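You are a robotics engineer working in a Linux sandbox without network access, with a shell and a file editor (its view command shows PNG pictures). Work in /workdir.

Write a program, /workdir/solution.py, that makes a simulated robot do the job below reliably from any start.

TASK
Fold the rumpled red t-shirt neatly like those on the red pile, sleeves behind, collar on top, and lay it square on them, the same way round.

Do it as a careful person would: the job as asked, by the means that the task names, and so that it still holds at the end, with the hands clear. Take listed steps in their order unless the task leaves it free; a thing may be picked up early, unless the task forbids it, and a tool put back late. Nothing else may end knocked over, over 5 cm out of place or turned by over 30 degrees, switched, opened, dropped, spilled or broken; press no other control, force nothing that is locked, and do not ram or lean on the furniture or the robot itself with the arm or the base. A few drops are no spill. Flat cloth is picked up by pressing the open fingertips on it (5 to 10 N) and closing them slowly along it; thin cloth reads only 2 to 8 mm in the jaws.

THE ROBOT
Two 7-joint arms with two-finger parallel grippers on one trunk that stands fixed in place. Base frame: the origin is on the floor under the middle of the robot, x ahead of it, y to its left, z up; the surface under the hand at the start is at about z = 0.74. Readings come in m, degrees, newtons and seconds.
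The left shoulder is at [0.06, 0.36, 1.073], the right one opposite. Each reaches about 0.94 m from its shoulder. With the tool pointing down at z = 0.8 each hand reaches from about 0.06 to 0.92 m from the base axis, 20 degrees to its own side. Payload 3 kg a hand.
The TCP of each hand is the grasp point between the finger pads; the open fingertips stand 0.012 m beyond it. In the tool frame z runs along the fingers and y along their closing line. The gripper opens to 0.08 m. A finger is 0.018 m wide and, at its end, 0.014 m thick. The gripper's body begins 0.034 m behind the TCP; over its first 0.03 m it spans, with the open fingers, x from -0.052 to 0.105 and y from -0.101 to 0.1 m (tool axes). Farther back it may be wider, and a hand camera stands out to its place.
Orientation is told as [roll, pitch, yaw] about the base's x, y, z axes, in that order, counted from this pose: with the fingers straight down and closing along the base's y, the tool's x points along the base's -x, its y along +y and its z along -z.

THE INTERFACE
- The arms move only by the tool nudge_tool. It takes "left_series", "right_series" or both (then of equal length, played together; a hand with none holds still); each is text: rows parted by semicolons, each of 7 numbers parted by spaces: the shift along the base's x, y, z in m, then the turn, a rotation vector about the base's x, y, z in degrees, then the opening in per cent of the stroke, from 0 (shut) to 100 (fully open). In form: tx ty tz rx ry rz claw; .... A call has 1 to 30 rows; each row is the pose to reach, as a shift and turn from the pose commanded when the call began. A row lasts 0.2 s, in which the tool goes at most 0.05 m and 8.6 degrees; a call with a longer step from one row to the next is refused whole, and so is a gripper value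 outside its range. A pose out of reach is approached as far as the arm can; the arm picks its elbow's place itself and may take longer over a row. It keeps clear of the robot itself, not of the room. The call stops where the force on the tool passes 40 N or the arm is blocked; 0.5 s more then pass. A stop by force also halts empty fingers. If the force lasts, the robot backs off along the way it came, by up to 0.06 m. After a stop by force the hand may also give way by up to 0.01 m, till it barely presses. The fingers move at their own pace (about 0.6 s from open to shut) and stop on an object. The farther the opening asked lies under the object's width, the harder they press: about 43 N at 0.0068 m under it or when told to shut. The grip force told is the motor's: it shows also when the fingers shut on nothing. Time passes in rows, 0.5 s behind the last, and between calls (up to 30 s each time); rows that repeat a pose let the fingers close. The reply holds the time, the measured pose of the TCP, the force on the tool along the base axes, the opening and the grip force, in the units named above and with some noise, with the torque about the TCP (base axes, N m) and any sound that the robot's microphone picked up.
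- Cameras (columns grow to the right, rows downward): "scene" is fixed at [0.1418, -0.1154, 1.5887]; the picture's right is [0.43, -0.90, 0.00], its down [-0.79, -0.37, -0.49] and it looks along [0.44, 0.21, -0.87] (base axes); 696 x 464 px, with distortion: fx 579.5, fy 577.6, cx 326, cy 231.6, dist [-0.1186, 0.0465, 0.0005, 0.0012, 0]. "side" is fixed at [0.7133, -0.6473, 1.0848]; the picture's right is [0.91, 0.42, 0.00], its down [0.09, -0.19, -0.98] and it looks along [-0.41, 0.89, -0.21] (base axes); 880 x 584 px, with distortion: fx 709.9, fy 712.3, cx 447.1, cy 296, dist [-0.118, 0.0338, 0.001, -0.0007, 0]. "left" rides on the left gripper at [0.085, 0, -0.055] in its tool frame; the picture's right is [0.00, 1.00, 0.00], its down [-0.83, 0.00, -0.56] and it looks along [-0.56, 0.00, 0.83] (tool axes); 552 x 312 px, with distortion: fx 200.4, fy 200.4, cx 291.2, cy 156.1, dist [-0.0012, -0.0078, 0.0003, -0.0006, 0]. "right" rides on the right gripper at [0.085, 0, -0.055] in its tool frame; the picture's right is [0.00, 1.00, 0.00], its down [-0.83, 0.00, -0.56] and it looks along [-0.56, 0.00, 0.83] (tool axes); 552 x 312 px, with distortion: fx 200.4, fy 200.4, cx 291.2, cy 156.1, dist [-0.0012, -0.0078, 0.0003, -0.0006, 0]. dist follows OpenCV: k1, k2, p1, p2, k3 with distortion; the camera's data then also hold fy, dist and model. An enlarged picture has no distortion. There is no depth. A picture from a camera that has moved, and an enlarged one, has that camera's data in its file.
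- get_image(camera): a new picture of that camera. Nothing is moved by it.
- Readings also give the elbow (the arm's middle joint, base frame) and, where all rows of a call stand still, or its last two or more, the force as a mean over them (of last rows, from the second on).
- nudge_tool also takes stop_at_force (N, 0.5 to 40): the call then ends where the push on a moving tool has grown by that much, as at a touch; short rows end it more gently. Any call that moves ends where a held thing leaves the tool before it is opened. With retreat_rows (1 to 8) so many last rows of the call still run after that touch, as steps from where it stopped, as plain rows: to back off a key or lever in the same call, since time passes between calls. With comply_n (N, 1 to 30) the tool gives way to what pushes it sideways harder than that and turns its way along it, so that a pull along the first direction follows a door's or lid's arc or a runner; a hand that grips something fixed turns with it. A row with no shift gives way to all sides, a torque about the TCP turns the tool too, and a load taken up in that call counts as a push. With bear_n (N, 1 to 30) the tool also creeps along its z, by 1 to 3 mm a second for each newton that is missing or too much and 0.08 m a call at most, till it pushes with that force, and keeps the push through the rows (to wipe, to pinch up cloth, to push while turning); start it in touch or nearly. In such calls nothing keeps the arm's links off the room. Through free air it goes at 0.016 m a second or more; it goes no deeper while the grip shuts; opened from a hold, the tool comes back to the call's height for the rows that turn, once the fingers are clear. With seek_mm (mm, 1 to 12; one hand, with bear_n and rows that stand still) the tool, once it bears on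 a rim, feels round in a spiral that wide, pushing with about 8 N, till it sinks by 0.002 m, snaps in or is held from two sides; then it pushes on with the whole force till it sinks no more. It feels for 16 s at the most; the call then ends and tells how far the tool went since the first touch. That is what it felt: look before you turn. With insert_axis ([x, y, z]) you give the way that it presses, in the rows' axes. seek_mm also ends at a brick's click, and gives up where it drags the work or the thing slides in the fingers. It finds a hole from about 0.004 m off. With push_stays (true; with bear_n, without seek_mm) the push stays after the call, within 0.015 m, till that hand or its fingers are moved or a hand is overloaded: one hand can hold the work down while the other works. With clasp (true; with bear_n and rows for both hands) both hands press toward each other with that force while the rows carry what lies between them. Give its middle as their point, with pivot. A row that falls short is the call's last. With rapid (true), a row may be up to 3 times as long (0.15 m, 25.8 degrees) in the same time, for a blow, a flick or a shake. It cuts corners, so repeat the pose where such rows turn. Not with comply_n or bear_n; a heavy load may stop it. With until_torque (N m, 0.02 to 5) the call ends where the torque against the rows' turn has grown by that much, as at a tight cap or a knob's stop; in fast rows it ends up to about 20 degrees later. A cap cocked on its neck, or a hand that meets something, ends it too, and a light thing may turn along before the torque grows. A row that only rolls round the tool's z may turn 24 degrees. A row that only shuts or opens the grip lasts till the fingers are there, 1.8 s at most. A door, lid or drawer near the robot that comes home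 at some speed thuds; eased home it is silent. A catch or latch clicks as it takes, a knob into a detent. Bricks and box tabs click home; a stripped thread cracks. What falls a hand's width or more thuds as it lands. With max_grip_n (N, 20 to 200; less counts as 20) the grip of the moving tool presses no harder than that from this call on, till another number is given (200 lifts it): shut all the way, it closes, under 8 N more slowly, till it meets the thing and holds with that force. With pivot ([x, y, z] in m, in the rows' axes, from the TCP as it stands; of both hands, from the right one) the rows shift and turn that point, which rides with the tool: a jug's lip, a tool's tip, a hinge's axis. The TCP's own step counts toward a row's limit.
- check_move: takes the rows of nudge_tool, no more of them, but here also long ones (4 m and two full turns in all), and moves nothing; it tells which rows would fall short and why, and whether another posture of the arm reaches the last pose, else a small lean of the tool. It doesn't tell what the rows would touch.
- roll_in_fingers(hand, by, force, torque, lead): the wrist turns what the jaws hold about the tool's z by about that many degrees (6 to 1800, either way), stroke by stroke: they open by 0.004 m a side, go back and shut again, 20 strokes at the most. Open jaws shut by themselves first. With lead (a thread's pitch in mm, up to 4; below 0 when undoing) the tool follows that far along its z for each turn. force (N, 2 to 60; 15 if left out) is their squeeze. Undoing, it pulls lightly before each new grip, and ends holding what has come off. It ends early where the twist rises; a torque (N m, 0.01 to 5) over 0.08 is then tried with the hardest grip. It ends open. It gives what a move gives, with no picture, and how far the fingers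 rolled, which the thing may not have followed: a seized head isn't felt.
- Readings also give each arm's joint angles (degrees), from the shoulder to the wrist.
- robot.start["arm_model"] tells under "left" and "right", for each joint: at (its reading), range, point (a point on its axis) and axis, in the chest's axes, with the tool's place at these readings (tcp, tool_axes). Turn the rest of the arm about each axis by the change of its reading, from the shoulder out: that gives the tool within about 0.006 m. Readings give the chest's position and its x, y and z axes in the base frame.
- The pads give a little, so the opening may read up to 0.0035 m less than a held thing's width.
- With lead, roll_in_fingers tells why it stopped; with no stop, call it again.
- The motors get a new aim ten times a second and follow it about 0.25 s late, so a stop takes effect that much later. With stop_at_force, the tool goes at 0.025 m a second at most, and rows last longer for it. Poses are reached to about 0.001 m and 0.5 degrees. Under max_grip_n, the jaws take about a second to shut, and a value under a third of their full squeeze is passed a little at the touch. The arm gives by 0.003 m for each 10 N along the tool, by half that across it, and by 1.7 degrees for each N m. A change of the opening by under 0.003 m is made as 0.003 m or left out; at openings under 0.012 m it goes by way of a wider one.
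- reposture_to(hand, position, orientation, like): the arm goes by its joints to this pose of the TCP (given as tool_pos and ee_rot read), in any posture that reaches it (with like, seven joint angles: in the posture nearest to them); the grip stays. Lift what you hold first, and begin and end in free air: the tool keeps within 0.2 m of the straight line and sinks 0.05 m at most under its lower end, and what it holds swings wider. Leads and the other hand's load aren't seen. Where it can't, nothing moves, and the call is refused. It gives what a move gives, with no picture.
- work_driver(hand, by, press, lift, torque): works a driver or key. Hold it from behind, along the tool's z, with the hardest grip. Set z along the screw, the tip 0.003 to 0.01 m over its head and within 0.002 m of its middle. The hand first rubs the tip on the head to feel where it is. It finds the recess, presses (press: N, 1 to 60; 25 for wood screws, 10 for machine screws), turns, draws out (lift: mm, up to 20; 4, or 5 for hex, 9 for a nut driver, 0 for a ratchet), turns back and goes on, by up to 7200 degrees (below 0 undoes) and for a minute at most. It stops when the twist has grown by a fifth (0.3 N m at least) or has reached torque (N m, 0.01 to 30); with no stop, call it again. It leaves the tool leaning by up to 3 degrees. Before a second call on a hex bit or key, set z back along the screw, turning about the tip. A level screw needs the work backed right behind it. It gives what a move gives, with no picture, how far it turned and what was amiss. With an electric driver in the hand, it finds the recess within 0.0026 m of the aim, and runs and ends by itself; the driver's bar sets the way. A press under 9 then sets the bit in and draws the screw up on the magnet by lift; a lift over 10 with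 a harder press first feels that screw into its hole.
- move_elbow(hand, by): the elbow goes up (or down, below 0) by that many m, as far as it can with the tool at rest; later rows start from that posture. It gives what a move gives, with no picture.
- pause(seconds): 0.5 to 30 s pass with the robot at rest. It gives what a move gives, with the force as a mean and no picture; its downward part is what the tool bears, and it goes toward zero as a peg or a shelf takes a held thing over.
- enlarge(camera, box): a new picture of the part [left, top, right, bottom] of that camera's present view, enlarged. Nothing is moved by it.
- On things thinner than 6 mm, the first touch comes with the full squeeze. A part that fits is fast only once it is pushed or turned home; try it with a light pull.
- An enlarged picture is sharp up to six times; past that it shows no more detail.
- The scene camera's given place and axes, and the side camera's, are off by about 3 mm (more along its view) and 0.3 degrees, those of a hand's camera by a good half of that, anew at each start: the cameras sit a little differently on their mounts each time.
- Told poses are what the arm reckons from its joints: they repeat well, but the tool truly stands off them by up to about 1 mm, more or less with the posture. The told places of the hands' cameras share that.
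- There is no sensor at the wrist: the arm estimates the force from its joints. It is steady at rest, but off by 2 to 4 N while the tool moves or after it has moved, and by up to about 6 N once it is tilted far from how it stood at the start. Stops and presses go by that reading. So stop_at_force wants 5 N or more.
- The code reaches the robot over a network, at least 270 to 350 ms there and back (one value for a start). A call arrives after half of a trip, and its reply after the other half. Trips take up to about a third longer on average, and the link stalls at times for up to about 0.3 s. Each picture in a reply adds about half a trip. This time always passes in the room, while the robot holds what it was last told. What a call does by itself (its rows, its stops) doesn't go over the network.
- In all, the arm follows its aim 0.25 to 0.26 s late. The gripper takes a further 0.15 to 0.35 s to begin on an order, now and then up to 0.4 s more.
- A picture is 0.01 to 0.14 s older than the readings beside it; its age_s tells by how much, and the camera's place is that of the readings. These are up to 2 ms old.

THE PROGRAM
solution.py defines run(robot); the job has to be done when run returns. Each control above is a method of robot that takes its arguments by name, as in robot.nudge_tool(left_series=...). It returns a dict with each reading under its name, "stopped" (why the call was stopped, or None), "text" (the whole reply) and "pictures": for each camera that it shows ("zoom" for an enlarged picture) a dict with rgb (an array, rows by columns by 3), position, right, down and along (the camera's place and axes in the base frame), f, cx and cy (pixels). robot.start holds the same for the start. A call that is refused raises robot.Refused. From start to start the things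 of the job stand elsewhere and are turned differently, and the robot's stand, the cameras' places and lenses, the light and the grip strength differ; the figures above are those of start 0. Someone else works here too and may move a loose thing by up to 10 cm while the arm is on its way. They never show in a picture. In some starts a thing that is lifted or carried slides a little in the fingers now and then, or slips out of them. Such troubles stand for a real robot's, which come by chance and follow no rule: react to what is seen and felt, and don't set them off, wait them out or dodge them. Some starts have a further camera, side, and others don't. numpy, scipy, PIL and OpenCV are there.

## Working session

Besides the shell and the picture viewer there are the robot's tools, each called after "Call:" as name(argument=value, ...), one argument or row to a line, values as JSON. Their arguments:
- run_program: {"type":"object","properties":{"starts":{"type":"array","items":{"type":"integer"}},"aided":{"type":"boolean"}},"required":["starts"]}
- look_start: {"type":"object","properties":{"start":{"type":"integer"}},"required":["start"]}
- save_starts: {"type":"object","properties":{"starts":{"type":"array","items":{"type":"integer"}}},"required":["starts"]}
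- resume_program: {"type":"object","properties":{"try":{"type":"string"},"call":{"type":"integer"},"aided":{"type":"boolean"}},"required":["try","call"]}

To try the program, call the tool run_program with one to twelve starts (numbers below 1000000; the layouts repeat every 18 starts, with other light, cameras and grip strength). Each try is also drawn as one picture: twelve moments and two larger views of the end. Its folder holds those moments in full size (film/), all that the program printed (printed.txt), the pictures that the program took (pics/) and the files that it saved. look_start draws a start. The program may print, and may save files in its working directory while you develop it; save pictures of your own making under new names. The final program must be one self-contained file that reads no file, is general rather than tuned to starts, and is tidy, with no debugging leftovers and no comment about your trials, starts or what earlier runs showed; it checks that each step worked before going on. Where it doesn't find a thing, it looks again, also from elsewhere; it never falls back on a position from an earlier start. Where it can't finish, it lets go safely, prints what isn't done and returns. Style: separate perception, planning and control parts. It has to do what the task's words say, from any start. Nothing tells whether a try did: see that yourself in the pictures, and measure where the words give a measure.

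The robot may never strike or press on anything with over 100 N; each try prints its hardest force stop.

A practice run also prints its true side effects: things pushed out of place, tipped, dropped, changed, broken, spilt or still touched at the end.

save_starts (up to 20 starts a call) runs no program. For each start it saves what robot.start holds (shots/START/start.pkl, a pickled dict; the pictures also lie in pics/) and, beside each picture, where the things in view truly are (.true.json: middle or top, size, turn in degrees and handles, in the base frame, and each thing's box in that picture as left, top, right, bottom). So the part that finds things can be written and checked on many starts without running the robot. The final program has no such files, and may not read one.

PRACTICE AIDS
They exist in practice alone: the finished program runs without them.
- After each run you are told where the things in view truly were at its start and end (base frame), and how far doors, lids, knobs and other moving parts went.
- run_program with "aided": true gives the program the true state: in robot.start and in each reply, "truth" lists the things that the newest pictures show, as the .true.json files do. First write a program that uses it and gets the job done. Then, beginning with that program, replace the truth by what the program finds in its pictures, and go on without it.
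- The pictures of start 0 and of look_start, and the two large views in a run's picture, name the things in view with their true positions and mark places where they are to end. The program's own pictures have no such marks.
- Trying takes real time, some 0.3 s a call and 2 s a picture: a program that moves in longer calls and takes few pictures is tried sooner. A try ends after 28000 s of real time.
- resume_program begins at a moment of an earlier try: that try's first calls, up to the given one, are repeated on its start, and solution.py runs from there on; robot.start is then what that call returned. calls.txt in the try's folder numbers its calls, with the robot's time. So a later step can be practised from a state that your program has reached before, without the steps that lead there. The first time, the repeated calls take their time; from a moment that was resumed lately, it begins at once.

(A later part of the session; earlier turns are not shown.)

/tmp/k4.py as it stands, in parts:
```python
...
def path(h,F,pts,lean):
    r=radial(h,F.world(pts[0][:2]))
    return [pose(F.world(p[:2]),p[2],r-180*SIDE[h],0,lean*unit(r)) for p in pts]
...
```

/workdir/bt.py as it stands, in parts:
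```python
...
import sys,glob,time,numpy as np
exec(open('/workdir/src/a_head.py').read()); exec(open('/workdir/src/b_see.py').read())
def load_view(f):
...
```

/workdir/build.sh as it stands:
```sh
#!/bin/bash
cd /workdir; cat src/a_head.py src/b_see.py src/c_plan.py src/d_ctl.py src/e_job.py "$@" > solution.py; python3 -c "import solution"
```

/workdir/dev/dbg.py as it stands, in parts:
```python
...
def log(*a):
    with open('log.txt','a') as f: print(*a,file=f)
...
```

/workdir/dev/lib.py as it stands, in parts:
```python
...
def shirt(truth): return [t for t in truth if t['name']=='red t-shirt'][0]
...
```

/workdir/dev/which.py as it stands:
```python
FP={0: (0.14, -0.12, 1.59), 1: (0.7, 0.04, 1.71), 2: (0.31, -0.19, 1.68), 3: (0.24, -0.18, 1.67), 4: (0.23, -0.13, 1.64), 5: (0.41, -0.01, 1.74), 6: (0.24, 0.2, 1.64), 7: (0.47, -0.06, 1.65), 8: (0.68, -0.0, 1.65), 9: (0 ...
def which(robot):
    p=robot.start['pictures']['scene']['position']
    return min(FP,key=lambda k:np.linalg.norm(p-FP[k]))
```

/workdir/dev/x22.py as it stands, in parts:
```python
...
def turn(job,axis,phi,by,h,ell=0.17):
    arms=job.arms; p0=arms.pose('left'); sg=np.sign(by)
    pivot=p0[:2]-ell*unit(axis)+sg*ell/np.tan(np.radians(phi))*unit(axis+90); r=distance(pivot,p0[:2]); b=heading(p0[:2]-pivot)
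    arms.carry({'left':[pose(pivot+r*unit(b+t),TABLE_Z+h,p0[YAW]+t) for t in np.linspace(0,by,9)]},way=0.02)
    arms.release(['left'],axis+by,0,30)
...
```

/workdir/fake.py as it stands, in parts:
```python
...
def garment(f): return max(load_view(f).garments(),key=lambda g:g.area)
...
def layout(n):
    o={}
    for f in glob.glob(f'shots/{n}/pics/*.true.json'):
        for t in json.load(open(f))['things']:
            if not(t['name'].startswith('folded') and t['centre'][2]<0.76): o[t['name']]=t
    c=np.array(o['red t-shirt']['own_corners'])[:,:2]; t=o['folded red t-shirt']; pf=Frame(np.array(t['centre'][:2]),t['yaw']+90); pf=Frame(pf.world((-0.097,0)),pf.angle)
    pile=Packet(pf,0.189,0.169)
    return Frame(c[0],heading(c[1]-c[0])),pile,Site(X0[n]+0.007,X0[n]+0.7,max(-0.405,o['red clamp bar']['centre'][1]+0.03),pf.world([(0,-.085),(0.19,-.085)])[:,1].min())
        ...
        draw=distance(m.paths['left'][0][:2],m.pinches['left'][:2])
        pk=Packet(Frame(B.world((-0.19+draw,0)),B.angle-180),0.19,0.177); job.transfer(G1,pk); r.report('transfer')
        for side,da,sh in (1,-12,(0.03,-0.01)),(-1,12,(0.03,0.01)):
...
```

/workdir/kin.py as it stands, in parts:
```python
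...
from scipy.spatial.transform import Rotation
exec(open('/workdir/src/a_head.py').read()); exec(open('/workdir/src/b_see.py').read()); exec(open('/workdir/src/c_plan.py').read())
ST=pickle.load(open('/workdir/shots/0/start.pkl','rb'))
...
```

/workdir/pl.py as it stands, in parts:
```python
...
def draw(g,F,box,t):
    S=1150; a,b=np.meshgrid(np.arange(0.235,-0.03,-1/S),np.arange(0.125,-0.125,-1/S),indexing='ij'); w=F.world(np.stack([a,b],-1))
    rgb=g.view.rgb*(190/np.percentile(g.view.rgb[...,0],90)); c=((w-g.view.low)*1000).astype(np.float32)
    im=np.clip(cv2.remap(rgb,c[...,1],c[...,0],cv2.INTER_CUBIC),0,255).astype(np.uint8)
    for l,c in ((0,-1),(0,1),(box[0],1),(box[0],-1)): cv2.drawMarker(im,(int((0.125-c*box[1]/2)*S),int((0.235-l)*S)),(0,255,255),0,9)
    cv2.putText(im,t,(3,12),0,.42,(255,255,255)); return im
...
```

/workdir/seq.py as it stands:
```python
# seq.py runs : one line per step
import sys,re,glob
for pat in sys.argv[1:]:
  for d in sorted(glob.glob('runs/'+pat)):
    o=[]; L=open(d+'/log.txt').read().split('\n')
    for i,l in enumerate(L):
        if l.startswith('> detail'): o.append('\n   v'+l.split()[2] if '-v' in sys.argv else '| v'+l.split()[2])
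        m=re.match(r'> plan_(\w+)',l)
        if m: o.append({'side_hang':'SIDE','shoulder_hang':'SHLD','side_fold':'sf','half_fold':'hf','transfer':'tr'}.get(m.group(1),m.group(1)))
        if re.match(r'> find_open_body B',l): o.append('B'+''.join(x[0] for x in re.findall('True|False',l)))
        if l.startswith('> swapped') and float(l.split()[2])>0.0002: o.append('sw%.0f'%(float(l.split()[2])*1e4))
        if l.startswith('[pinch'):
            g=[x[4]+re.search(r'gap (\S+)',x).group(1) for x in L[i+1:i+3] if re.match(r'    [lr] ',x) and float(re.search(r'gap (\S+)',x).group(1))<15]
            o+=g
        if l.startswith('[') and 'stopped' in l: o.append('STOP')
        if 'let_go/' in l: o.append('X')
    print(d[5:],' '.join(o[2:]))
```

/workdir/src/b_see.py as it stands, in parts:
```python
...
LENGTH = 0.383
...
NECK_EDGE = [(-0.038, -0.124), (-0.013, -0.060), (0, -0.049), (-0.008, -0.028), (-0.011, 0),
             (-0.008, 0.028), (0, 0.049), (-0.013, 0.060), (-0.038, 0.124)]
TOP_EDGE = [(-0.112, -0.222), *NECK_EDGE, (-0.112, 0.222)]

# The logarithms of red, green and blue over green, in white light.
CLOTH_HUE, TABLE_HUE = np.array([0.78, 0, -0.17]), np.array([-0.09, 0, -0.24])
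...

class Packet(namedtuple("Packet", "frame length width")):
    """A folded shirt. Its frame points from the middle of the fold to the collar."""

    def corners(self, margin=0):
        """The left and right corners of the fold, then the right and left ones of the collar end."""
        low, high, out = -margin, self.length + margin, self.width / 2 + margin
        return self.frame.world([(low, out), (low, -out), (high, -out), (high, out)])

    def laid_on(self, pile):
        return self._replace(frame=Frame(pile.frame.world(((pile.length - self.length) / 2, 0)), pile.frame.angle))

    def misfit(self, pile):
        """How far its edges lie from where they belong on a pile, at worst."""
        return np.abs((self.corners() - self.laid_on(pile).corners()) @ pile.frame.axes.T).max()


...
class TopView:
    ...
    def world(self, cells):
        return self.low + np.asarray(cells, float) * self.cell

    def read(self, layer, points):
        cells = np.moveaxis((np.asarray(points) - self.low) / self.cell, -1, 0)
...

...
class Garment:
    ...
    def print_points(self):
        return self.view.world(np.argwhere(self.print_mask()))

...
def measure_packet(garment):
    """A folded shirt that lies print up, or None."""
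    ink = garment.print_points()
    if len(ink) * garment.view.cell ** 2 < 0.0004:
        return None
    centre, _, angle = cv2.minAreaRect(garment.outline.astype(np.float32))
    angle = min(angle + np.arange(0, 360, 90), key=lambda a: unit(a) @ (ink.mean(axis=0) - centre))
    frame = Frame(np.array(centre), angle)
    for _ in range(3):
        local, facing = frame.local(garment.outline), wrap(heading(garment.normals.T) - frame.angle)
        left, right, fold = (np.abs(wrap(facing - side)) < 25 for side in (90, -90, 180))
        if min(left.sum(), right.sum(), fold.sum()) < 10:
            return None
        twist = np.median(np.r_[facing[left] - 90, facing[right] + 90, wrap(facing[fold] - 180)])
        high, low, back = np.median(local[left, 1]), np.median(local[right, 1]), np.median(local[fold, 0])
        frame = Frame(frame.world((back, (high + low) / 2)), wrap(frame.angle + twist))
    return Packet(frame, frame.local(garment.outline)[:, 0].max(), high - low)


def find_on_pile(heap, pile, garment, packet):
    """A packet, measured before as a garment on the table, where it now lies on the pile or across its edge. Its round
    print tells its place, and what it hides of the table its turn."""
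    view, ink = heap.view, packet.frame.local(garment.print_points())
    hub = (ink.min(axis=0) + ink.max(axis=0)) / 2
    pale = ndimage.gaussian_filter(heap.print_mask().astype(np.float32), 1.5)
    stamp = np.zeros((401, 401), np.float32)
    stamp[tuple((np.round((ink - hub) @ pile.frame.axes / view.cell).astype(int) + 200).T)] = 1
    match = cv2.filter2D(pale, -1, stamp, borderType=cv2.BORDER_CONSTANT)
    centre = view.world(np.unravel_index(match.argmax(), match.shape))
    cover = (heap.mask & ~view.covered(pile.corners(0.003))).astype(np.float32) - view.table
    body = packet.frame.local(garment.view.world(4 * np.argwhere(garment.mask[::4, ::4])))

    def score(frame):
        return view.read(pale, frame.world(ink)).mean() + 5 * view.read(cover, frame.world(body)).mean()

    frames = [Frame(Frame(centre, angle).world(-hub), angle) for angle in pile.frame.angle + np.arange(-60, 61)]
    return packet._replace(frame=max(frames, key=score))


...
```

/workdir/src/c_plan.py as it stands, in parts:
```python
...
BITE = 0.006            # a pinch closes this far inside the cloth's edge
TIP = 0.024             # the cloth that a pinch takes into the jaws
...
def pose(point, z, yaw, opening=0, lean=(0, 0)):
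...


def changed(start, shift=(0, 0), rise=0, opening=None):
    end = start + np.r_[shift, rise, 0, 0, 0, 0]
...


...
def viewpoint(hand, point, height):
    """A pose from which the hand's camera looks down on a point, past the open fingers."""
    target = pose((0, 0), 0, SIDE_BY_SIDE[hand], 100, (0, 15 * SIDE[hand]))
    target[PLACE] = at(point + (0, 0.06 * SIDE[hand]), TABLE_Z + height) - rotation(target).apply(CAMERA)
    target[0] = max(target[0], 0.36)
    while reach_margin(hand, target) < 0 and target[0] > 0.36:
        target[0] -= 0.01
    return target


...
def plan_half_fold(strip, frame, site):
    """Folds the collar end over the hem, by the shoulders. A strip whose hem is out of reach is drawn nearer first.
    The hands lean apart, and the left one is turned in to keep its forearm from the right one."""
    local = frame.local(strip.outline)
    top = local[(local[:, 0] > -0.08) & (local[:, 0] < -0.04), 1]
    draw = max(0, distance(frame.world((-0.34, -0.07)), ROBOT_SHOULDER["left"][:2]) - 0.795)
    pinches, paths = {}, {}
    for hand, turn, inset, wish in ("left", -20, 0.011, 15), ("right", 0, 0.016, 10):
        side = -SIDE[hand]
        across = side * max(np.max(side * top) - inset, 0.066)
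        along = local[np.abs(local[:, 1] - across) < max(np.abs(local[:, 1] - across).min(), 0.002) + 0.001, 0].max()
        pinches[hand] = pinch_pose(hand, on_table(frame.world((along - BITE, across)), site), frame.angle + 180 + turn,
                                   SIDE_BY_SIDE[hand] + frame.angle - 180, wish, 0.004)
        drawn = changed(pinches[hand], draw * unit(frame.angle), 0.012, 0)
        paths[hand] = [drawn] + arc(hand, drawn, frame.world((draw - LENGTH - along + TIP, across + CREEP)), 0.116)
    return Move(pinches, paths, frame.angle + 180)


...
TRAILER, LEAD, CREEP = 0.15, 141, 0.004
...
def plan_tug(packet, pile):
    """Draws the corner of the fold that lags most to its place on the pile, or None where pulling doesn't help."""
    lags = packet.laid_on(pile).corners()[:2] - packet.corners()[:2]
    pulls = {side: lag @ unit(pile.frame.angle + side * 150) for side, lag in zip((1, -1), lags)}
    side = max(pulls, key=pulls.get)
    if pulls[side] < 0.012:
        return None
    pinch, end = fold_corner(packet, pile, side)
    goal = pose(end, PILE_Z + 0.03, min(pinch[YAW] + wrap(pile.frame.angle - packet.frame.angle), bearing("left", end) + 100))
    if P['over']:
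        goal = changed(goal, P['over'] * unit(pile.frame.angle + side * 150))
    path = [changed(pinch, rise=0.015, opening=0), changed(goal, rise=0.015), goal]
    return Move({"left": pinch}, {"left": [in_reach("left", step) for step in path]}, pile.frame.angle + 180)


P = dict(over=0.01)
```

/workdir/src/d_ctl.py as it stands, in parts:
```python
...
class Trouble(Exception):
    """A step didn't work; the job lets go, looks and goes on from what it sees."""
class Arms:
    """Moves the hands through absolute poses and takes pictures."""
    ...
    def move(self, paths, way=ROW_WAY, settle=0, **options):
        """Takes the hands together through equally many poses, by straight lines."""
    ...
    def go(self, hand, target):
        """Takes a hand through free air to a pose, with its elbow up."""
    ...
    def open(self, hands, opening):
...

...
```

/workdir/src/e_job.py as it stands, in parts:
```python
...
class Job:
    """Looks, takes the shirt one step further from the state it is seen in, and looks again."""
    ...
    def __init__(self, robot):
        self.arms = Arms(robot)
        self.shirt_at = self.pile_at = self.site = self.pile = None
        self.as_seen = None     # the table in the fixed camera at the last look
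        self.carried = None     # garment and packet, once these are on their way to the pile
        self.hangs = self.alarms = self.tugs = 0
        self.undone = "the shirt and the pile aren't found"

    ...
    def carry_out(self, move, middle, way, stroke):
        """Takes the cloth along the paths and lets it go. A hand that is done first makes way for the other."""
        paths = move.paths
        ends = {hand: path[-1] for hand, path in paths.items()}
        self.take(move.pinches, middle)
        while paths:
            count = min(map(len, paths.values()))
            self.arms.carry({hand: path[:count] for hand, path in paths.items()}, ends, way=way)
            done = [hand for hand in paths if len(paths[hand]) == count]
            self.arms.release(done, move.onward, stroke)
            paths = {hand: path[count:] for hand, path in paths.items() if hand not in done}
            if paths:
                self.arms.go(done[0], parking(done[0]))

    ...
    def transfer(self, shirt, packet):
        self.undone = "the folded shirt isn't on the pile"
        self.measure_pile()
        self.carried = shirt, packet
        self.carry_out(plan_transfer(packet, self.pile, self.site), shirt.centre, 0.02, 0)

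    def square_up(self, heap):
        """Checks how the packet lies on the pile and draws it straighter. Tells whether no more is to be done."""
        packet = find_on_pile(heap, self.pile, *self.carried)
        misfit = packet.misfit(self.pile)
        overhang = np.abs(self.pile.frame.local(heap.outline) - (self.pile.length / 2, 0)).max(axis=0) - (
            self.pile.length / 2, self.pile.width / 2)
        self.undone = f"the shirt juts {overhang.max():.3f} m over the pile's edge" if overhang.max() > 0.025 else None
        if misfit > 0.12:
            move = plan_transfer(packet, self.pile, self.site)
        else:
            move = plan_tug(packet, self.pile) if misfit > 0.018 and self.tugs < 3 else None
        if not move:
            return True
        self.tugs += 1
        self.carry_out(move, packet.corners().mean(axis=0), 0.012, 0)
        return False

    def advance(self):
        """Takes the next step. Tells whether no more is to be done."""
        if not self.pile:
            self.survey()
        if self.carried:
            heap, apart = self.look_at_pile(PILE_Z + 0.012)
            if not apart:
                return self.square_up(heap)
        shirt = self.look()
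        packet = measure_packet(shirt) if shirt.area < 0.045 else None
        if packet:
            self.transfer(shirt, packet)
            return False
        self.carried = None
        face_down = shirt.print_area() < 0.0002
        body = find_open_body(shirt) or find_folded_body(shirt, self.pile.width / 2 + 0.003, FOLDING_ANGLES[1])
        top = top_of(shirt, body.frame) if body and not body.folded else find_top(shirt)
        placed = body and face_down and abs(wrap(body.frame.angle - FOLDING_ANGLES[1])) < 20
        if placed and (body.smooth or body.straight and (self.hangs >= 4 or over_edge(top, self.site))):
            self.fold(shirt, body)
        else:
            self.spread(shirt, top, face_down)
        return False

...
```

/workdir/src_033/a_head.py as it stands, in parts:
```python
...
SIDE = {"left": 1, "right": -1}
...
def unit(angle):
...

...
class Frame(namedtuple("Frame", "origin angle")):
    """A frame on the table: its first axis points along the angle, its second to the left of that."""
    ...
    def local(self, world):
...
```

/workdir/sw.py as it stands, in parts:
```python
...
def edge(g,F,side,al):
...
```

```bash
cd /workdir && cp -r src src_034 && python3 - <<'EOF'
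def sub(f,*pairs):
    s=open(f).read()
    for a,b in pairs:
        assert s.count(a)==1,(f,a,s.count(a)); s=s.replace(a,b)
    open(f,'w').write(s)
sub('src/b_see.py',
('''class Packet(namedtuple("Packet", "frame length width")):
    """A folded shirt. Its frame points from the middle of the fold to the collar."""
''','''class Packet(namedtuple("Packet", "frame length width ink body")):
    """A folded shirt. Its frame points from the middle of the fold to the collar. Ink and body are points of its print
    and of all of it, in that frame."""

    def landmarks(self):
        """Its length and width, how far its print ends from the collar end, and how far that lies off the middle."""
        low, high = np.percentile(self.ink, (2, 98), axis=0)
        return np.array([self.length, self.width, self.length - high[0], (low[1] + high[1]) / 2])

    def resembles(self, pile):
        filled = len(self.body) * BODY_CELL ** 2 / (self.length * self.width)
        return filled > 0.85 and np.all(np.abs(self.landmarks() - pile.landmarks()) < 0.028)
'''),
('''TOP_EDGE = [(-0.112, -0.222), *NECK_EDGE, (-0.112, 0.222)]
''','''TOP_EDGE = [(-0.112, -0.222), *NECK_EDGE, (-0.112, 0.222)]
BODY_CELL = 0.004
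'''),
('''    return Packet(frame, frame.local(garment.outline)[:, 0].max(), high - low)
''','''    skip = round(BODY_CELL / garment.view.cell)
    body = garment.view.world(skip * np.argwhere(garment.mask[::skip, ::skip]))
    return Packet(frame, frame.local(garment.outline)[:, 0].max(), high - low, frame.local(ink), frame.local(body))
'''),
('''def find_on_pile(heap, pile, garment, packet):
    """A packet, measured before as a garment on the table, where it now lies on the pile or across its edge. Its round
    print tells its place, and what it hides of the table its turn."""
    view, ink = heap.view, packet.frame.local(garment.print_points())
''','''def find_on_pile(heap, pile, packet):
    """A packet, measured before on the table, where it now lies on the pile or across its edge. Its round print tells
    its place, and what it hides of the table its turn."""
    view, ink, body = heap.view, packet.ink, packet.body
'''),
('''    body = packet.frame.local(garment.view.world(4 * np.argwhere(garment.mask[::4, ::4])))
''',''),
)
sub('src/c_plan.py',
('''    target[0] = max(target[0], 0.36)
    while reach''','''    target[:2] = max(target[0], 0.36), SIDE[hand] * max(SIDE[hand] * target[1], -0.15)
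    while reach'''),
('''frame.world((along - BITE, across)), site), frame.angle + 180 + turn,''','''frame.world((along - 0.011, across)), site), frame.angle + 180 + turn,'''),
('''frame.world((draw - LENGTH - along + TIP, across + CREEP))''','''frame.world((draw - LENGTH - along + 0.019, across + CREEP))'''),
('''    if P['over']:
        goal = changed(goal, P['over'] * unit(pile.frame.angle + side * 150))
''',''),
('''

P = dict(over=0.01)
''',''),
)
sub('src/e_job.py',
('''        self.carried = None     # garment and packet, once these are on their way to the pile''','''        self.carried = None     # the packet, once it is on its way to the pile'''),
('''        """Takes the cloth along the paths and lets it go. A hand that is done first makes way for the other."""
        paths = move.paths
        ends = {hand: path[-1] for hand, path in paths.items()}
''','''        """Takes the cloth along the paths and lets it go. A hand that is done first makes way for the other; one that
        is left alone by a slip lays the cloth back where it took it."""
        paths = move.paths
        ends = {hand: changed(pinch, -0.01 * unit(move.onward), 0.008, 0) for hand, pinch in move.pinches.items()}
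'''),
('''        self.carried = shirt, packet
''','''        self.carried = packet
'''),
('''*self.carried)''','''self.carried)'''),
('''        if packet:
            self.transfer''','''        if packet and packet.resembles(self.pile):
            self.transfer'''),
)
s=open('fake.py').read()
s=s.replace("Packet(pf,0.189,0.169)","Packet(pf,0.189,0.169,0,0)").replace("0.19,0.177)","0.19,0.177,0,0)"); open('fake.py','w').write(s)
EOF
cat > lm.py <<'EOF'
exec(open('/workdir/pl.py').read().split("tiles=[]")[0])
for pat in sys.argv[1:]:
  for d in sorted(glob.glob('runs/'+pat)):
    L=open(d+'/log.txt').read().split('\n'); k=[i for i,l in enumerate(L) if l.startswith('> plan_transfer')]
    if not k: continue
    n=[int(l.split()[2]) for l in L[:k[0]] if l.startswith('> detail')][-1]; fs=sorted(glob.glob(d+'/v*.npz'))
    A,B=measure_packet(garment(fs[n-2])),measure_packet(garment(fs[n-1]))
    print(d[5:],np.round(A.landmarks()*1e3),np.round(B.landmarks()*1e3),'%.2f'%(len(A.body)*BODY_CELL**2/A.length/A.width),A.resembles(B))
EOF
python3 lm.py '032_*' '033_*' '034_*'
```

```text
032_start199 [183. 186.  73.  14.] [189. 170.  87.  -4.] 0.95 True
032_start203 [178. 187.  78.   7.] [190. 170.  85.  -4.] 0.97 True
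032_start204 [190. 187.  93.   6.] [190. 170.  87.  -4.] 0.95 True
032_start212 [183. 179.  88.   5.] [189. 170.  86.  -4.] 0.99 True
033_start218 [197. 180. 110.   5.] [189. 170.  86.  -5.] 0.98 True
033_start219 [182. 183.  91.  -4.] [189. 169.  87.  -4.] 0.99 True
033_start222 [185. 171.  92.   4.] [191. 171.  88.  -4.] 0.98 True
033_start223 [177. 183.  84.  11.] [189. 169.  87.  -4.] 1.00 True
033_start224 [180. 171.  76.  13.] [188. 169.  86.  -4.] 0.97 True
033_start225 [190. 187.  89.  13.] [188. 169.  86.  -4.] 0.93 True
033_start226 [186. 174.  87.  12.] [189. 170.  85.  -5.] 0.96 True
033_start228 [183. 178.  81.   7.] [190. 170.  86.  -4.] 0.99 True
033_start229 [194. 176.  88.  11.] [188. 169.  86.  -5.] 0.93 True
033_start231 [189. 177.  88.   9.] [189. 170.  86.  -4.] 0.96 True
033_start232 [180. 171.  82.   6.] [203. 205.  87.  -3.] 0.99 False
034_start306 [182. 175.  84.   5.] [189. 169.  86.  -5.] 0.99 True
034_start308 [189. 178.  85.   0.] [189. 170.  85.  -4.] 0.97 True
034_start309 [192. 184.  89.  -9.] [192. 172.  87.  -5.] 0.95 True
034_start310 [193. 177.  91.  -1.] [189. 169.  85.  -3.] 0.95 True
034_start313 [193. 178.  92.   1.] [190. 170.  88.  -4.] 0.93 True
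034_start314 [187. 180.  85.   1.] [189. 171.  87.  -5.] 0.96 True
034_start315 [185. 182.  83.  16.] [190. 170.  88.  -4.] 0.97 True
034_start316 [189. 169.  86.   6.] [188. 169.  85.  -4.] 0.97 True
034_start318 [190. 174.  81.   4.] [189. 169.  85.  -4.] 0.97 True
034_start321 [208. 171. 145.  -5.] [190. 170.  86.  -5.] 0.99 False
034_start322 [182. 182.  75.  15.] [189. 170.  86.  -4.] 0.96 True
034_start323 [180. 181.  76.   1.] [189. 170.  86.  -4.] 0.97 True
```

```bash
cd /workdir && cat > dev/x35.py <<'EOF'
# practice: the program's own hand lets go once, to try the recovery
INJ={0:('side_hang',1,0,0.9,'left'),1:('side_hang',1,2,0.3,'right'),2:('shoulder_hang',1,0,0.9,'right'),3:('shoulder_hang',1,2,0.5,'left'),
     4:('side_fold',1,0,0.5,'left'),5:('side_fold',1,0,0.5,'right'),6:('side_fold',2,0,0.6,'left'),8:('side_fold',2,0,0.5,'right'),
     9:('half_fold',1,0,0.45,'left'),10:('half_fold',1,0,0.7,'right'),11:('transfer',1,0,0.4,'left'),12:('transfer',1,0,0.8,'left'),
     13:('half_fold',1,0,0.3,'right'),14:('half_fold',1,0,0.55,'left'),15:('side_hang',1,0,0.9,'right'),16:('shoulder_hang',1,0,0.9,'left'),17:('side_fold',2,0,0.4,'left'),7:('half_fold',1,0,0.5,'left')}
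_S=dict(count={},stage=None,k=0,armed=None,inj=None)
def _stage(name):
    fn=globals()['plan_'+name]
    def w(*a,**k):
        _S['count'][name]=_S['count'].get(name,0)+1; _S['stage']=(name,_S['count'][name]); _S['k']=0; return fn(*a,**k)
    globals()['plan_'+name]=w
for _n in ('side_hang','shoulder_hang','side_fold','half_fold','transfer','tug'): _stage(_n)
_carry=Arms.carry
def _icarry(s,*a,**k):
    if _S['inj'] is None: _S['inj']=INJ[which(s.robot)]
    if _S['inj'][:3]==(*_S['stage'],_S['k']): _S['armed']=_S['inj'][3:]
    _S['k']+=1; return _carry(s,*a,**k)
Arms.carry=_icarry
_play2=Arms.play
def _iplay(s,rows,**o):
    if not _S['armed']: return _play2(s,rows,**o)
    f,h=_S['armed']; _S['armed']=None; n=int(f*len(rows[h])); log('> INJECT',_S['inj'])
    rows={k:list(r[:n])+[changed(r[n-1],opening=30 if k==h else 0)]*4 for k,r in rows.items()}
    _play2(s,rows,**o); _play2(s,{h:[changed(s.pose(h),opening=0)]}); raise Trouble('injected slip')
Arms.play=_iplay
Job.ROUNDS=19
EOF
./build.sh dev/dbg.py dev/which.py dev/x35.py; python3 dry.py 034_start308; python3 dry.py 034_start315 | tail -4; sed -i "s/        if 'let_go\/' in l/        if 'INJECT' in l: o.append('INJ')\n&/" seq.py
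```

```text
> plan_side_hang M[{l:(0.536 0.096 0.758 -138.734 0.000 -0.000 42.000), r:(0.507 -0.130 0.758 60.767 0.000 0.0
> plan_shoulder_hang M[{l:(0.703 0.098 0.758 -179.968 0.000 -0.000 42.000), r:(0.454 -0.064 0.758 65.848 6.137
> plan_side_fold M[{l:(0.322 -0.195 0.758 -44.551 10.689 -10.523 42.000), r:(0.564 -0.321 0.758 135.449 0.000 
> plan_side_fold M[{l:(0.623 0.112 0.758 -44.516 10.696 -10.517 42.000), r:(0.755 -0.123 0.758 135.484 -0.000 
> plan_half_fold M[{l:(0.474 0.074 0.762 -152.451 -11.091 -11.171 42.000), r:(0.368 -0.029 0.762 47.549 10.273
> plan_transfer M[{l:(0.607 -0.026 0.767 45.000 7.596 -7.596 42.000)} {l:l[(0.607 -0.026 0.767 45.000 7.596 -7
> plan_tug M[{l:(0.516 0.245 0.807 -107.413 10.251 -3.215 42.000)} {l:l[(0.516 0.245 0.822 -107.413 10.251 -3.
Letting go to look again: injected slip.
The shirt lies folded on the pile.
   all     gap 0.158 HH ey 0.38 ty 0.48 err 0.000 lim 22 r4 low 0.019
> plan_tug None
Letting go to look again: injected slip.
The shirt lies folded on the pile.
  !all     gap 0.174 HH ey 0.40 ty 0.57 err 0.000 lim 16 l7 low 0.012
```

Call:
run_program(
  starts=[324,325,326,327,328,329,330,332,333,334,335,336],
)

```text
start 324: the program ran to its end; ended at 398 s after 244 calls; force stops 0; side effects: none; picture: runs/035_start324/film.png
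truly, at the start (base frame, m): red t-shirt middle [0.508, -0.003, 0.756], its own corners (two of the hem, then the upper outer ends) [[0.432, -0.048, 0.742], [0.603, -0.127, 0.752], [0.59, -0.022, 0.749], [0.538, 0.106, 0.741]], the middle of its top edge [0.59, -0.052, 0.747], 36% lying open; folded red t-shirt middle [0.607, 0.269, 0.77], turned -88.0 degrees; folded red t-shirt middle [0.613, 0.274, 0.75], turned -90.0 degrees; red clamp bar middle [0.522, -0.497, 0.758], turned 0.0 degrees; bar rest middle [0.522, -0.525, 0.746], turned -90.0 degrees; cork strip middle [0.522, -0.553, 0.755], turned 0.0 degrees
truly, at the end (base frame, m): red t-shirt middle [0.511, -0.096, 0.753], its own corners (two of the hem, then the upper outer ends) [[0.657, -0.193, 0.758], [0.616, -0.225, 0.756], [0.459, -0.075, 0.787], [0.522, -0.13, 0.76]], the middle of its top edge [0.418, -0.009, 0.745], 41% lying open; folded red t-shirt middle [0.607, 0.269, 0.77], turned -88.0 degrees
Letting go to look again: injected slip.
Letting go to look again: the left arm finds no way: it found no way there; nothing moved.
Letting go to look again: the left arm finds no way: it found no way there; nothing moved.
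Letting go to look again: the left arm finds no way: it found no way there; nothing moved.
Letting go to look again: the left arm finds no way: it found no way there; nothing moved.
Letting go to look again: the left arm finds no way: it found no way there; nothing moved.
Letting go to look again: the left arm finds no way: it found no way there; nothing moved.
Letting go to look again: the left arm finds no way: it found no way there; nothing moved.
Letting go to look again: the left arm finds no way: it found no way there; nothing moved.
Letting go to look again: the left arm finds no way: it found no way there; nothing moved.
Letting go to look again: the left arm finds no way: it found no way there; nothing moved.
Letting go to look again: the left arm finds no way: it found no way there; nothing moved.
Letting go to look again: the left arm finds no way: it found no way there; nothing moved.
Letting go to look again: the left arm finds no way: it found no way there; nothing moved.
Not done: the shirt doesn't lie flat and isn't folded.

start 325: the program ran to its end; ended at 270 s after 141 calls; force stops 0; side effects: none; picture: runs/035_start325/film.png
truly, at the start (base frame, m): red t-shirt middle [0.604, 0.049, 0.756], its own corners (two of the hem, then the upper outer ends) [[0.549, -0.022, 0.742], [0.738, -0.031, 0.752], [0.688, 0.061, 0.749], [0.591, 0.16, 0.741]], the middle of its top edge [0.698, 0.033, 0.747], 36% lying open; folded red t-shirt middle [0.585, 0.383, 0.77], turned -72.0 degrees; folded red t-shirt middle [0.588, 0.394, 0.75], turned -74.0 degrees; red clamp bar middle [0.522, -0.447, 0.758], turned 0.0 degrees; bar rest middle [0.522, -0.475, 0.746], turned -90.0 degrees; cork strip middle [0.522, -0.503, 0.755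], turned 0.0 degrees
truly, at the end (base frame, m): red t-shirt middle [0.582, 0.383, 0.793], its own corners (two of the hem, then the upper outer ends) [[0.657, 0.449, 0.785], [0.669, 0.396, 0.789], [0.578, 0.392, 0.793], [0.579, 0.365, 0.785]], the middle of its top edge [0.674, 0.42, 0.792], 26% lying open; folded red t-shirt middle [0.573, 0.388, 0.77], turned -71.0 degrees; red clamp bar middle [0.522, -0.447, 0.758], turned 0.0 degrees; folded red t-shirt middle [0.587, 0.394, 0.75], turned -74.0 degrees
Letting go to look again: injected slip.
The shirt lies folded on the pile.

start 326: the program ran to its end; ended at 375 s after 197 calls; force stops 0; side effects: none; picture: runs/035_start326/film.png
truly, at the start (base frame, m): red t-shirt middle [0.566, -0.026, 0.756], its own corners (two of the hem, then the upper outer ends) [[0.521, -0.103, 0.742], [0.709, -0.089, 0.752], [0.648, -0.004, 0.749], [0.54, 0.083, 0.741]], the middle of its top edge [0.662, -0.03, 0.747], 36% lying open; folded red t-shirt middle [0.608, 0.283, 0.77], turned -114.0 degrees; folded red t-shirt middle [0.611, 0.285, 0.75], turned -116.0 degrees; red clamp bar middle [0.522, -0.497, 0.758], turned 0.0 degrees; bar rest middle [0.522, -0.525, 0.746], turned -90.0 degrees; cork strip middle [0.522, -0.553, 0.755], turned 0.0 degrees
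truly, at the end (base frame, m): red t-shirt middle [0.622, 0.279, 0.794], its own corners (two of the hem, then the upper outer ends) [[0.698, 0.268, 0.794], [0.689, 0.23, 0.787], [0.626, 0.263, 0.786], [0.635, 0.315, 0.793]], the middle of its top edge [0.712, 0.248, 0.784], 28% lying open; folded red t-shirt middle [0.601, 0.282, 0.77], turned -114.0 degrees
Letting go to look again: injected slip.
Letting go to look again: the left hand holds no cloth.
Letting go to look again: the left hand holds no cloth.
Letting go to look again: the left hand holds no cloth.
Not done: the shirt juts 0.031 m over the pile's edge.

start 327: the program ran to its end; ended at 693 s after 348 calls; force stops 0; side effects: none; picture: runs/035_start327/film.png
truly, at the start (base frame, m): red t-shirt middle [0.498, -0.024, 0.756], its own corners (two of the hem, then the upper outer ends) [[0.416, -0.06, 0.742], [0.577, -0.159, 0.752], [0.577, -0.054, 0.749], [0.54, 0.079, 0.741]], the middle of its top edge [0.573, -0.083, 0.747], 36% lying open; folded red t-shirt middle [0.417, 0.387, 0.77], turned -91.0 degrees; folded red t-shirt middle [0.422, 0.392, 0.75], turned -93.0 degrees; red clamp bar middle [0.472, -0.447, 0.758], turned 0.0 degrees; bar rest middle [0.472, -0.475, 0.746], turned -90.0 degrees; cork strip middle [0.472, -0.503, 0.755], turned 0.0 degrees
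truly, at the end (base frame, m): red t-shirt middle [0.643, -0.005, 0.748], its own corners (two of the hem, then the upper outer ends) [[0.818, -0.122, 0.752], [0.548, -0.181, 0.746], [0.459, -0.031, 0.741], [0.742, 0.104, 0.754]], the middle of its top edge [0.579, 0.06, 0.742], 66% lying open; folded red t-shirt middle [0.417, 0.387, 0.77], turned -91.0 degrees; folded red t-shirt middle [0.422, 0.392, 0.75], turned -93.0 degrees; red clamp bar middle [0.472, -0.447, 0.758], turned 0.0 degrees; bar rest middle [0.472, -0.475, 0.746], turned -90.0 degrees; cork strip middle [0.472, -0.503, 0.755], turned 0.0 degrees
Letting go to look again: injected slip.
Letting go to look again: a move fell short.
Letting go to look again: a move fell short.
Letting go to look again: a move fell short.
Letting go to look again: a move fell short.
Letting go to look again: a move fell short.
Not done: the shirt doesn't lie flat and isn't folded.

start 328: the program ran to its end; ended at 410 s after 207 calls; force stops 0; side effects: none; picture: runs/035_start328/film.png
truly, at the start (base frame, m): red t-shirt middle [0.505, 0.09, 0.756], its own corners (two of the hem, then the upper outer ends) [[0.42, 0.062, 0.742], [0.571, -0.052, 0.752], [0.581, 0.053, 0.749], [0.557, 0.189, 0.741]], the middle of its top edge [0.574, 0.024, 0.747], 36% lying open; folded red t-shirt middle [0.507, 0.34, 0.77], turned -127.0 degrees; folded red t-shirt middle [0.507, 0.344, 0.75], turned -130.0 degrees; red clamp bar middle [0.472, -0.397, 0.758], turned 0.0 degrees; bar rest middle [0.472, -0.425, 0.746], turned -90.0 degrees; cork strip middle [0.472, -0.453, 0.755], turned 0.0 degrees
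truly, at the end (base frame, m): red t-shirt middle [0.486, 0.341, 0.792], its own corners (two of the hem, then the upper outer ends) [[0.577, 0.319, 0.79], [0.512, 0.257, 0.79], [0.456, 0.304, 0.793], [0.508, 0.345, 0.786]], the middle of its top edge [0.561, 0.281, 0.782], 30% lying open; folded red t-shirt middle [0.507, 0.34, 0.77], turned -127.0 degrees; red clamp bar middle [0.472, -0.397, 0.758], turned 0.0 degrees; folded red t-shirt middle [0.507, 0.344, 0.75], turned -130.0 degrees; cork strip middle [0.472, -0.453, 0.755], turned 0.0 degrees; bar rest middle [0.472, -0.425, 0.746], turned -90.0 degrees
Letting go to look again: injected slip.
The shirt lies folded on the pile.

start 329: the program ran to its end; ended at 377 s after 190 calls; force stops 0; side effects: none; picture: runs/035_start329/film.png
truly, at the start (base frame, m): red t-shirt middle [0.579, 0.05, 0.756], its own corners (two of the hem, then the upper outer ends) [[0.513, -0.01, 0.742], [0.697, -0.051, 0.752], [0.663, 0.048, 0.749], [0.585, 0.162, 0.741]], the middle of its top edge [0.669, 0.019, 0.747], 36% lying open; folded red t-shirt middle [0.489, 0.354, 0.77], turned -112.0 degrees; red clamp bar middle [0.522, -0.447, 0.758], turned 0.0 degrees; folded red t-shirt middle [0.492, 0.356, 0.75], turned -115.0 degrees; bar rest middle [0.522, -0.475, 0.746], turned -90.0 degrees; cork strip middle [0.522, -0.503, 0.755], turned 0.0 degrees
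truly, at the end (base frame, m): red t-shirt middle [0.485, 0.353, 0.793], its own corners (two of the hem, then the upper outer ends) [[0.583, 0.352, 0.793], [0.55, 0.28, 0.79], [0.493, 0.334, 0.786], [0.456, 0.414, 0.79]], the middle of its top edge [0.575, 0.319, 0.789], 29% lying open; folded red t-shirt middle [0.489, 0.354, 0.77], turned -112.0 degrees; folded red t-shirt middle [0.492, 0.356, 0.75], turned -115.0 degrees; red clamp bar middle [0.522, -0.447, 0.758], turned 0.0 degrees
Letting go to look again: injected slip.
The shirt lies folded on the pile.

start 330: the program ran to its end; ended at 307 s after 156 calls; force stops 0; side effects: none; picture: runs/035_start330/film.png
truly, at the start (base frame, m): red t-shirt middle [0.509, -0.001, 0.756], its own corners (two of the hem, then the upper outer ends) [[0.451, -0.068, 0.742], [0.639, -0.089, 0.752], [0.593, 0.006, 0.749], [0.503, 0.111, 0.741]], the middle of its top edge [0.602, -0.022, 0.747], 37% lying open; folded red t-shirt middle [0.554, 0.352, 0.77], turned -59.0 degrees; folded red t-shirt middle [0.554, 0.358, 0.75], turned -61.0 degrees; red clamp bar middle [0.472, -0.447, 0.758], turned 0.0 degrees; bar rest middle [0.472, -0.475, 0.746], turned -90.0 degrees; cork strip middle [0.472, -0.503, 0.755], turned 0.0 degrees
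truly, at the end (base frame, m): red t-shirt middle [0.559, 0.364, 0.793], its own corners (two of the hem, then the upper outer ends) [[0.61, 0.448, 0.791], [0.639, 0.39, 0.789], [0.543, 0.388, 0.791], [0.562, 0.352, 0.785]], the middle of its top edge [0.618, 0.377, 0.802], 27% lying open; folded red t-shirt middle [0.547, 0.353, 0.77], turned -58.0 degrees; red clamp bar middle [0.472, -0.447, 0.758], turned 0.0 degrees; folded red t-shirt middle [0.554, 0.358, 0.75], turned -61.0 degrees; bar rest middle [0.472, -0.475, 0.746], turned -90.0 degrees; cork strip middle [0.472, -0.503, 0.755], turned 0.0 degrees
Letting go to look again: injected slip.
The shirt lies folded on the pile.

start 332: the program ran to its end; ended at 273 s after 141 calls; force stops 0; side effects: none; picture: runs/035_start332/film.png
truly, at the start (base frame, m): red t-shirt middle [0.543, 0.038, 0.756], its own corners (two of the hem, then the upper outer ends) [[0.457, 0.015, 0.742], [0.601, -0.107, 0.752], [0.617, -0.003, 0.749], [0.601, 0.134, 0.741]], the middle of its top edge [0.608, -0.031, 0.747], 37% lying open; folded red t-shirt middle [0.467, 0.285, 0.77], turned -79.0 degrees; folded red t-shirt middle [0.472, 0.295, 0.75], turned -82.0 degrees; red clamp bar middle [0.472, -0.447, 0.758], turned 0.0 degrees; bar rest middle [0.472, -0.475, 0.746], turned -90.0 degrees
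truly, at the end (base frame, m): red t-shirt middle [0.464, 0.284, 0.793], its own corners (two of the hem, then the upper outer ends) [[0.536, 0.332, 0.788], [0.545, 0.284, 0.791], [0.469, 0.315, 0.798], [0.508, 0.262, 0.792]], the middle of its top edge [0.558, 0.307, 0.782], 27% lying open; folded red t-shirt middle [0.467, 0.285, 0.77], turned -79.0 degrees; folded red t-shirt middle [0.472, 0.295, 0.75], turned -82.0 degrees; red clamp bar middle [0.472, -0.447, 0.758], turned 0.0 degrees; bar rest middle [0.472, -0.475, 0.746], turned -90.0 degrees; cork strip middle [0.472, -0.503, 0.755], turned 0.0 degrees
Letting go to look again: injected slip.
The shirt lies folded on the pile.

start 333: the program ran to its end; ended at 692 s after 326 calls; force stops 0; side effects: none; picture: runs/035_start333/film.png
truly, at the start (base frame, m): red t-shirt middle [0.552, 0.112, 0.756], its own corners (two of the hem, then the upper outer ends) [[0.492, 0.046, 0.742], [0.679, 0.02, 0.752], [0.637, 0.117, 0.749], [0.549, 0.224, 0.741]], the middle of its top edge [0.645, 0.088, 0.747], 36% lying open; folded red t-shirt middle [0.653, 0.429, 0.77], turned -60.0 degrees; folded red t-shirt middle [0.654, 0.436, 0.75], turned -63.0 degrees; red clamp bar middle [0.572, -0.347, 0.758], turned 0.0 degrees; bar rest middle [0.572, -0.375, 0.746], turned -90.0 degrees; cork strip middle [0.572, -0.403, 0.755], turned 0.0 degrees
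truly, at the end (base frame, m): red t-shirt middle [0.651, 0.438, 0.794], its own corners (two of the hem, then the upper outer ends) [[0.716, 0.494, 0.787], [0.739, 0.468, 0.786], [0.652, 0.463, 0.791], [0.597, 0.502, 0.782]], the middle of its top edge [0.736, 0.478, 0.787], 27% lying open; red clamp bar middle [0.572, -0.347, 0.758], turned 0.0 degrees; cork strip middle [0.572, -0.403, 0.755], turned 0.0 degrees; bar rest middle [0.572, -0.375, 0.746], turned -90.0 degrees
Letting go to look again: injected slip.
Letting go to look again: the right arm finds no way: it found no way there; nothing moved.
The shirt lies folded on the pile.

start 334: the program ran to its end; ended at 274 s after 141 calls; force stops 0; side effects: none; picture: runs/035_start334/film.png
truly, at the start (base frame, m): red t-shirt middle [0.568, -0.011, 0.756], its own corners (two of the hem, then the upper outer ends) [[0.495, -0.062, 0.742], [0.673, -0.126, 0.752], [0.651, -0.023, 0.749], [0.588, 0.099, 0.741]], the middle of its top edge [0.653, -0.053, 0.747], 37% lying open; folded red t-shirt middle [0.497, 0.392, 0.77], turned -96.0 degrees; folded red t-shirt middle [0.502, 0.396, 0.75], turned -98.0 degrees; red clamp bar middle [0.572, -0.447, 0.758], turned 0.0 degrees
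truly, at the end (base frame, m): red t-shirt middle [0.489, 0.387, 0.794], its own corners (two of the hem, then the upper outer ends) [[0.562, 0.364, 0.787], [0.563, 0.344, 0.791], [0.508, 0.398, 0.8], [0.485, 0.376, 0.785]], the middle of its top edge [0.587, 0.389, 0.785], 27% lying open; folded red t-shirt middle [0.497, 0.392, 0.77], turned -96.0 degrees; folded red t-shirt middle [0.502, 0.396, 0.75], turned -98.0 degrees; red clamp bar middle [0.572, -0.447, 0.758], turned 0.0 degrees
Letting go to look again: injected slip.
The shirt lies folded on the pile.

start 335: the program ran to its end; ended at 449 s after 226 calls; force stops 0; side effects: none; picture: runs/035_start335/film.png
truly, at the start (base frame, m): red t-shirt middle [0.505, 0.039, 0.756], its own corners (two of the hem, then the upper outer ends) [[0.441, -0.023, 0.742], [0.626, -0.06, 0.752], [0.589, 0.039, 0.749], [0.508, 0.151, 0.741]], the middle of its top edge [0.596, 0.01, 0.747], 37% lying open; red clamp bar middle [0.472, -0.497, 0.758], turned 0.0 degrees; bar rest middle [0.472, -0.525, 0.746], turned -90.0 degrees; cork strip middle [0.472, -0.553, 0.755], turned 0.0 degrees; folded red t-shirt middle [0.489, 0.362, 0.77], turned -101.0 degrees; folded red t-shirt middle [0.493, 0.365, 0.75], turned -103.0 degrees
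truly, at the end (base frame, m): red t-shirt middle [0.48, 0.365, 0.792], its own corners (two of the hem, then the upper outer ends) [[0.575, 0.37, 0.788], [0.565, 0.323, 0.79], [0.49, 0.382, 0.791], [0.504, 0.329, 0.789]], the middle of its top edge [0.569, 0.357, 0.788], 28% lying open; folded red t-shirt middle [0.489, 0.362, 0.77], turned -101.0 degrees; folded red t-shirt middle [0.493, 0.365, 0.75], turned -103.0 degrees; red clamp bar middle [0.472, -0.497, 0.758], turned 0.0 degrees
Letting go to look again: injected slip.
The shirt lies folded on the pile.

start 336: the program ran to its end; ended at 539 s after 274 calls; force stops 0; side effects: none; picture: runs/035_start336/film.png
truly, at the start (base frame, m): red t-shirt middle [0.516, 0.021, 0.756], its own corners (two of the hem, then the upper outer ends) [[0.434, -0.014, 0.742], [0.595, -0.114, 0.752], [0.595, -0.009, 0.749], [0.558, 0.124, 0.741]], the middle of its top edge [0.591, -0.038, 0.747], 36% lying open; folded red t-shirt middle [0.458, 0.425, 0.77], turned -95.0 degrees; folded red t-shirt middle [0.463, 0.429, 0.75], turned -97.0 degrees; red clamp bar middle [0.472, -0.397, 0.758], turned 0.0 degrees; bar rest middle [0.472, -0.425, 0.746], turned -90.0 degrees; cork strip middle [0.472, -0.453, 0.755], turned 0.0 degrees
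truly, at the end (base frame, m): red t-shirt middle [0.453, 0.421, 0.792], its own corners (two of the hem, then the upper outer ends) [[0.543, 0.434, 0.797], [0.53, 0.365, 0.792], [0.472, 0.459, 0.793], [0.491, 0.39, 0.787]], the middle of its top edge [0.544, 0.408, 0.792], 29% lying open; folded red t-shirt middle [0.458, 0.425, 0.77], turned -95.0 degrees; red clamp bar middle [0.472, -0.397, 0.758], turned 0.0 degrees; folded red t-shirt middle [0.463, 0.429, 0.75], turned -97.0 degrees; cork strip middle [0.472, -0.453, 0.755], turned 0.0 degrees; bar rest middle [0.472, -0.425, 0.746], turned -90.0 degrees
Letting go to look again: injected slip.
Letting go to look again: the left arm finds no way: it found no way there; nothing moved.
The shirt lies folded on the pile.
```

```bash
cd /workdir; python3 seq.py '035_*' | sed -E 's/ [lr][2-5]\.[0-9]//g'; cat > pe.py <<'EOF'
# pe.py runs: last view in the frame of the last measured pile -> view/a.png
exec(open('/workdir/pl.py').read().split("tiles=[]")[0])
num=lambda l:[float(x) for x in re.findall(r'-?\d+\.\d+',l)]
tiles=[]
for pat in sys.argv[1:]:
  for d in sorted(glob.glob('runs/'+pat)):
    L=open(d+'/log.txt').read().split('\n'); k=[i for i,l in enumerate(L) if l.startswith('> find_on_pile')]
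    if not k: continue
    p=num([l for l in L[:k[-1]] if l.startswith('> measure_packet P')][-1]); F=Frame(np.array(p[:2]),p[2])
    tiles.append(draw(garment(sorted(glob.glob(d+'/v*.npz'))[-1]),F,p[3:5],d[5:]))
C=6; tiles+=[tiles[0]*0]*(-len(tiles)%C if len(tiles)>C else 0)
cv2.imwrite('view/a.png',np.vstack([np.hstack(tiles[i:i+C]) for i in range(0,len(tiles),C)])[...,::-1])
EOF
python3 pe.py '035_*'
```

```text
035_start324 SIDE | v3 SHLD | v4 BTF SHLD | v5 BTT sf | v6 sf | v7 hf INJ | v8 SIDE | v9 SIDE | v10 SIDE | v11 SIDE | v12 SIDE | v13 SIDE | v14 SIDE | v15 SIDE | v16 SIDE | v17 SIDE | v18 SIDE | v19 SIDE | v20 SIDE
035_start325 SIDE | v3 SHLD | v4 BTT sf | v5 sf INJ | v6 sf | v7 hf | v8 | v9 tr | v10
035_start326 SIDE | v3 SHLD | v4 BTT sf | v5 sf INJ | v6 sf | v7 hf | v8 | v9 tr | v10 tug | v11 tug | v12 tug | v13
035_start327 SIDE | v3 SHLD | v4 BTT sf | v5 sf INJ | v6 SIDE | v7 SIDE | v8 SIDE | v9 SIDE | v10 SIDE | v11 SIDE | v12 SIDE | v13 SIDE | v14 SIDE | v15 SIDE | v16 SHLD | v17 BFF SHLD | v18 SHLD | v19 BFF SHLD | v20 SIDE
035_start328 SIDE | v3 SHLD | v4 BTF SHLD | v5 BTT sf INJ | v6 SIDE | v7 BFF SHLD | v8 SHLD | v9 BTF sf | v10 sf | v11 hf | v12 | v13 tr | v14 tug
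035_start329 SIDE | v3 SHLD | v4 BFF SHLD | v5 BFF SHLD | v6 BTF SHLD | v7 BTF sf | v8 sf | v9 hf INJ | v10 hf | v11 | v12 tr | v13
035_start330 SIDE | v3 SHLD | v4 BTF SHLD | v5 BTT sf | v6 sf | v7 hf INJ | v8 hf | v9 | v10 tr | v11
035_start332 SIDE | v3 SHLD | v4 BTT sf | v5 sf | v6 hf INJ | v7 hf | v8 | v9 tr | v10
035_start333 SIDE | v3 SHLD | v4 BFF SHLD | v5 BFF SHLD | v6 BFF SHLD | v7 SHLD | v8 BFF SHLD | v9 BTF sf | v10 sf INJ | v11 SIDE | v12 SIDE | v13 BFF SIDE | v14 BTT SHLD | v15 BTF sf | v16 sf | v17 hf | v18 | v19 tr | v20 | v21 tug
035_start334 SIDE | v3 SHLD | v4 BTT sf | v5 sf | v6 hf INJ | v7 hf | v8 | v9 tr | v10
035_start335 SIDE | v3 SHLD | v4 BTT sf | v5 sf INJ | v6 SIDE | v7 SIDE | v8 SHLD | v9 BTF SHLD | v10 BTT sf | v11 sf | v12 hf | v13 | v14 tr | v15
035_start336 SIDE | v3 SHLD | v4 BTT sf | v5 sf INJ | v6 SIDE | v7 SIDE | v8 SIDE | v9 SIDE | v10 SIDE | v11 SIDE | v12 BTF SHLD | v13 BTT sf | v14 sf | v15 hf | v16 | v17 tr | v18
```

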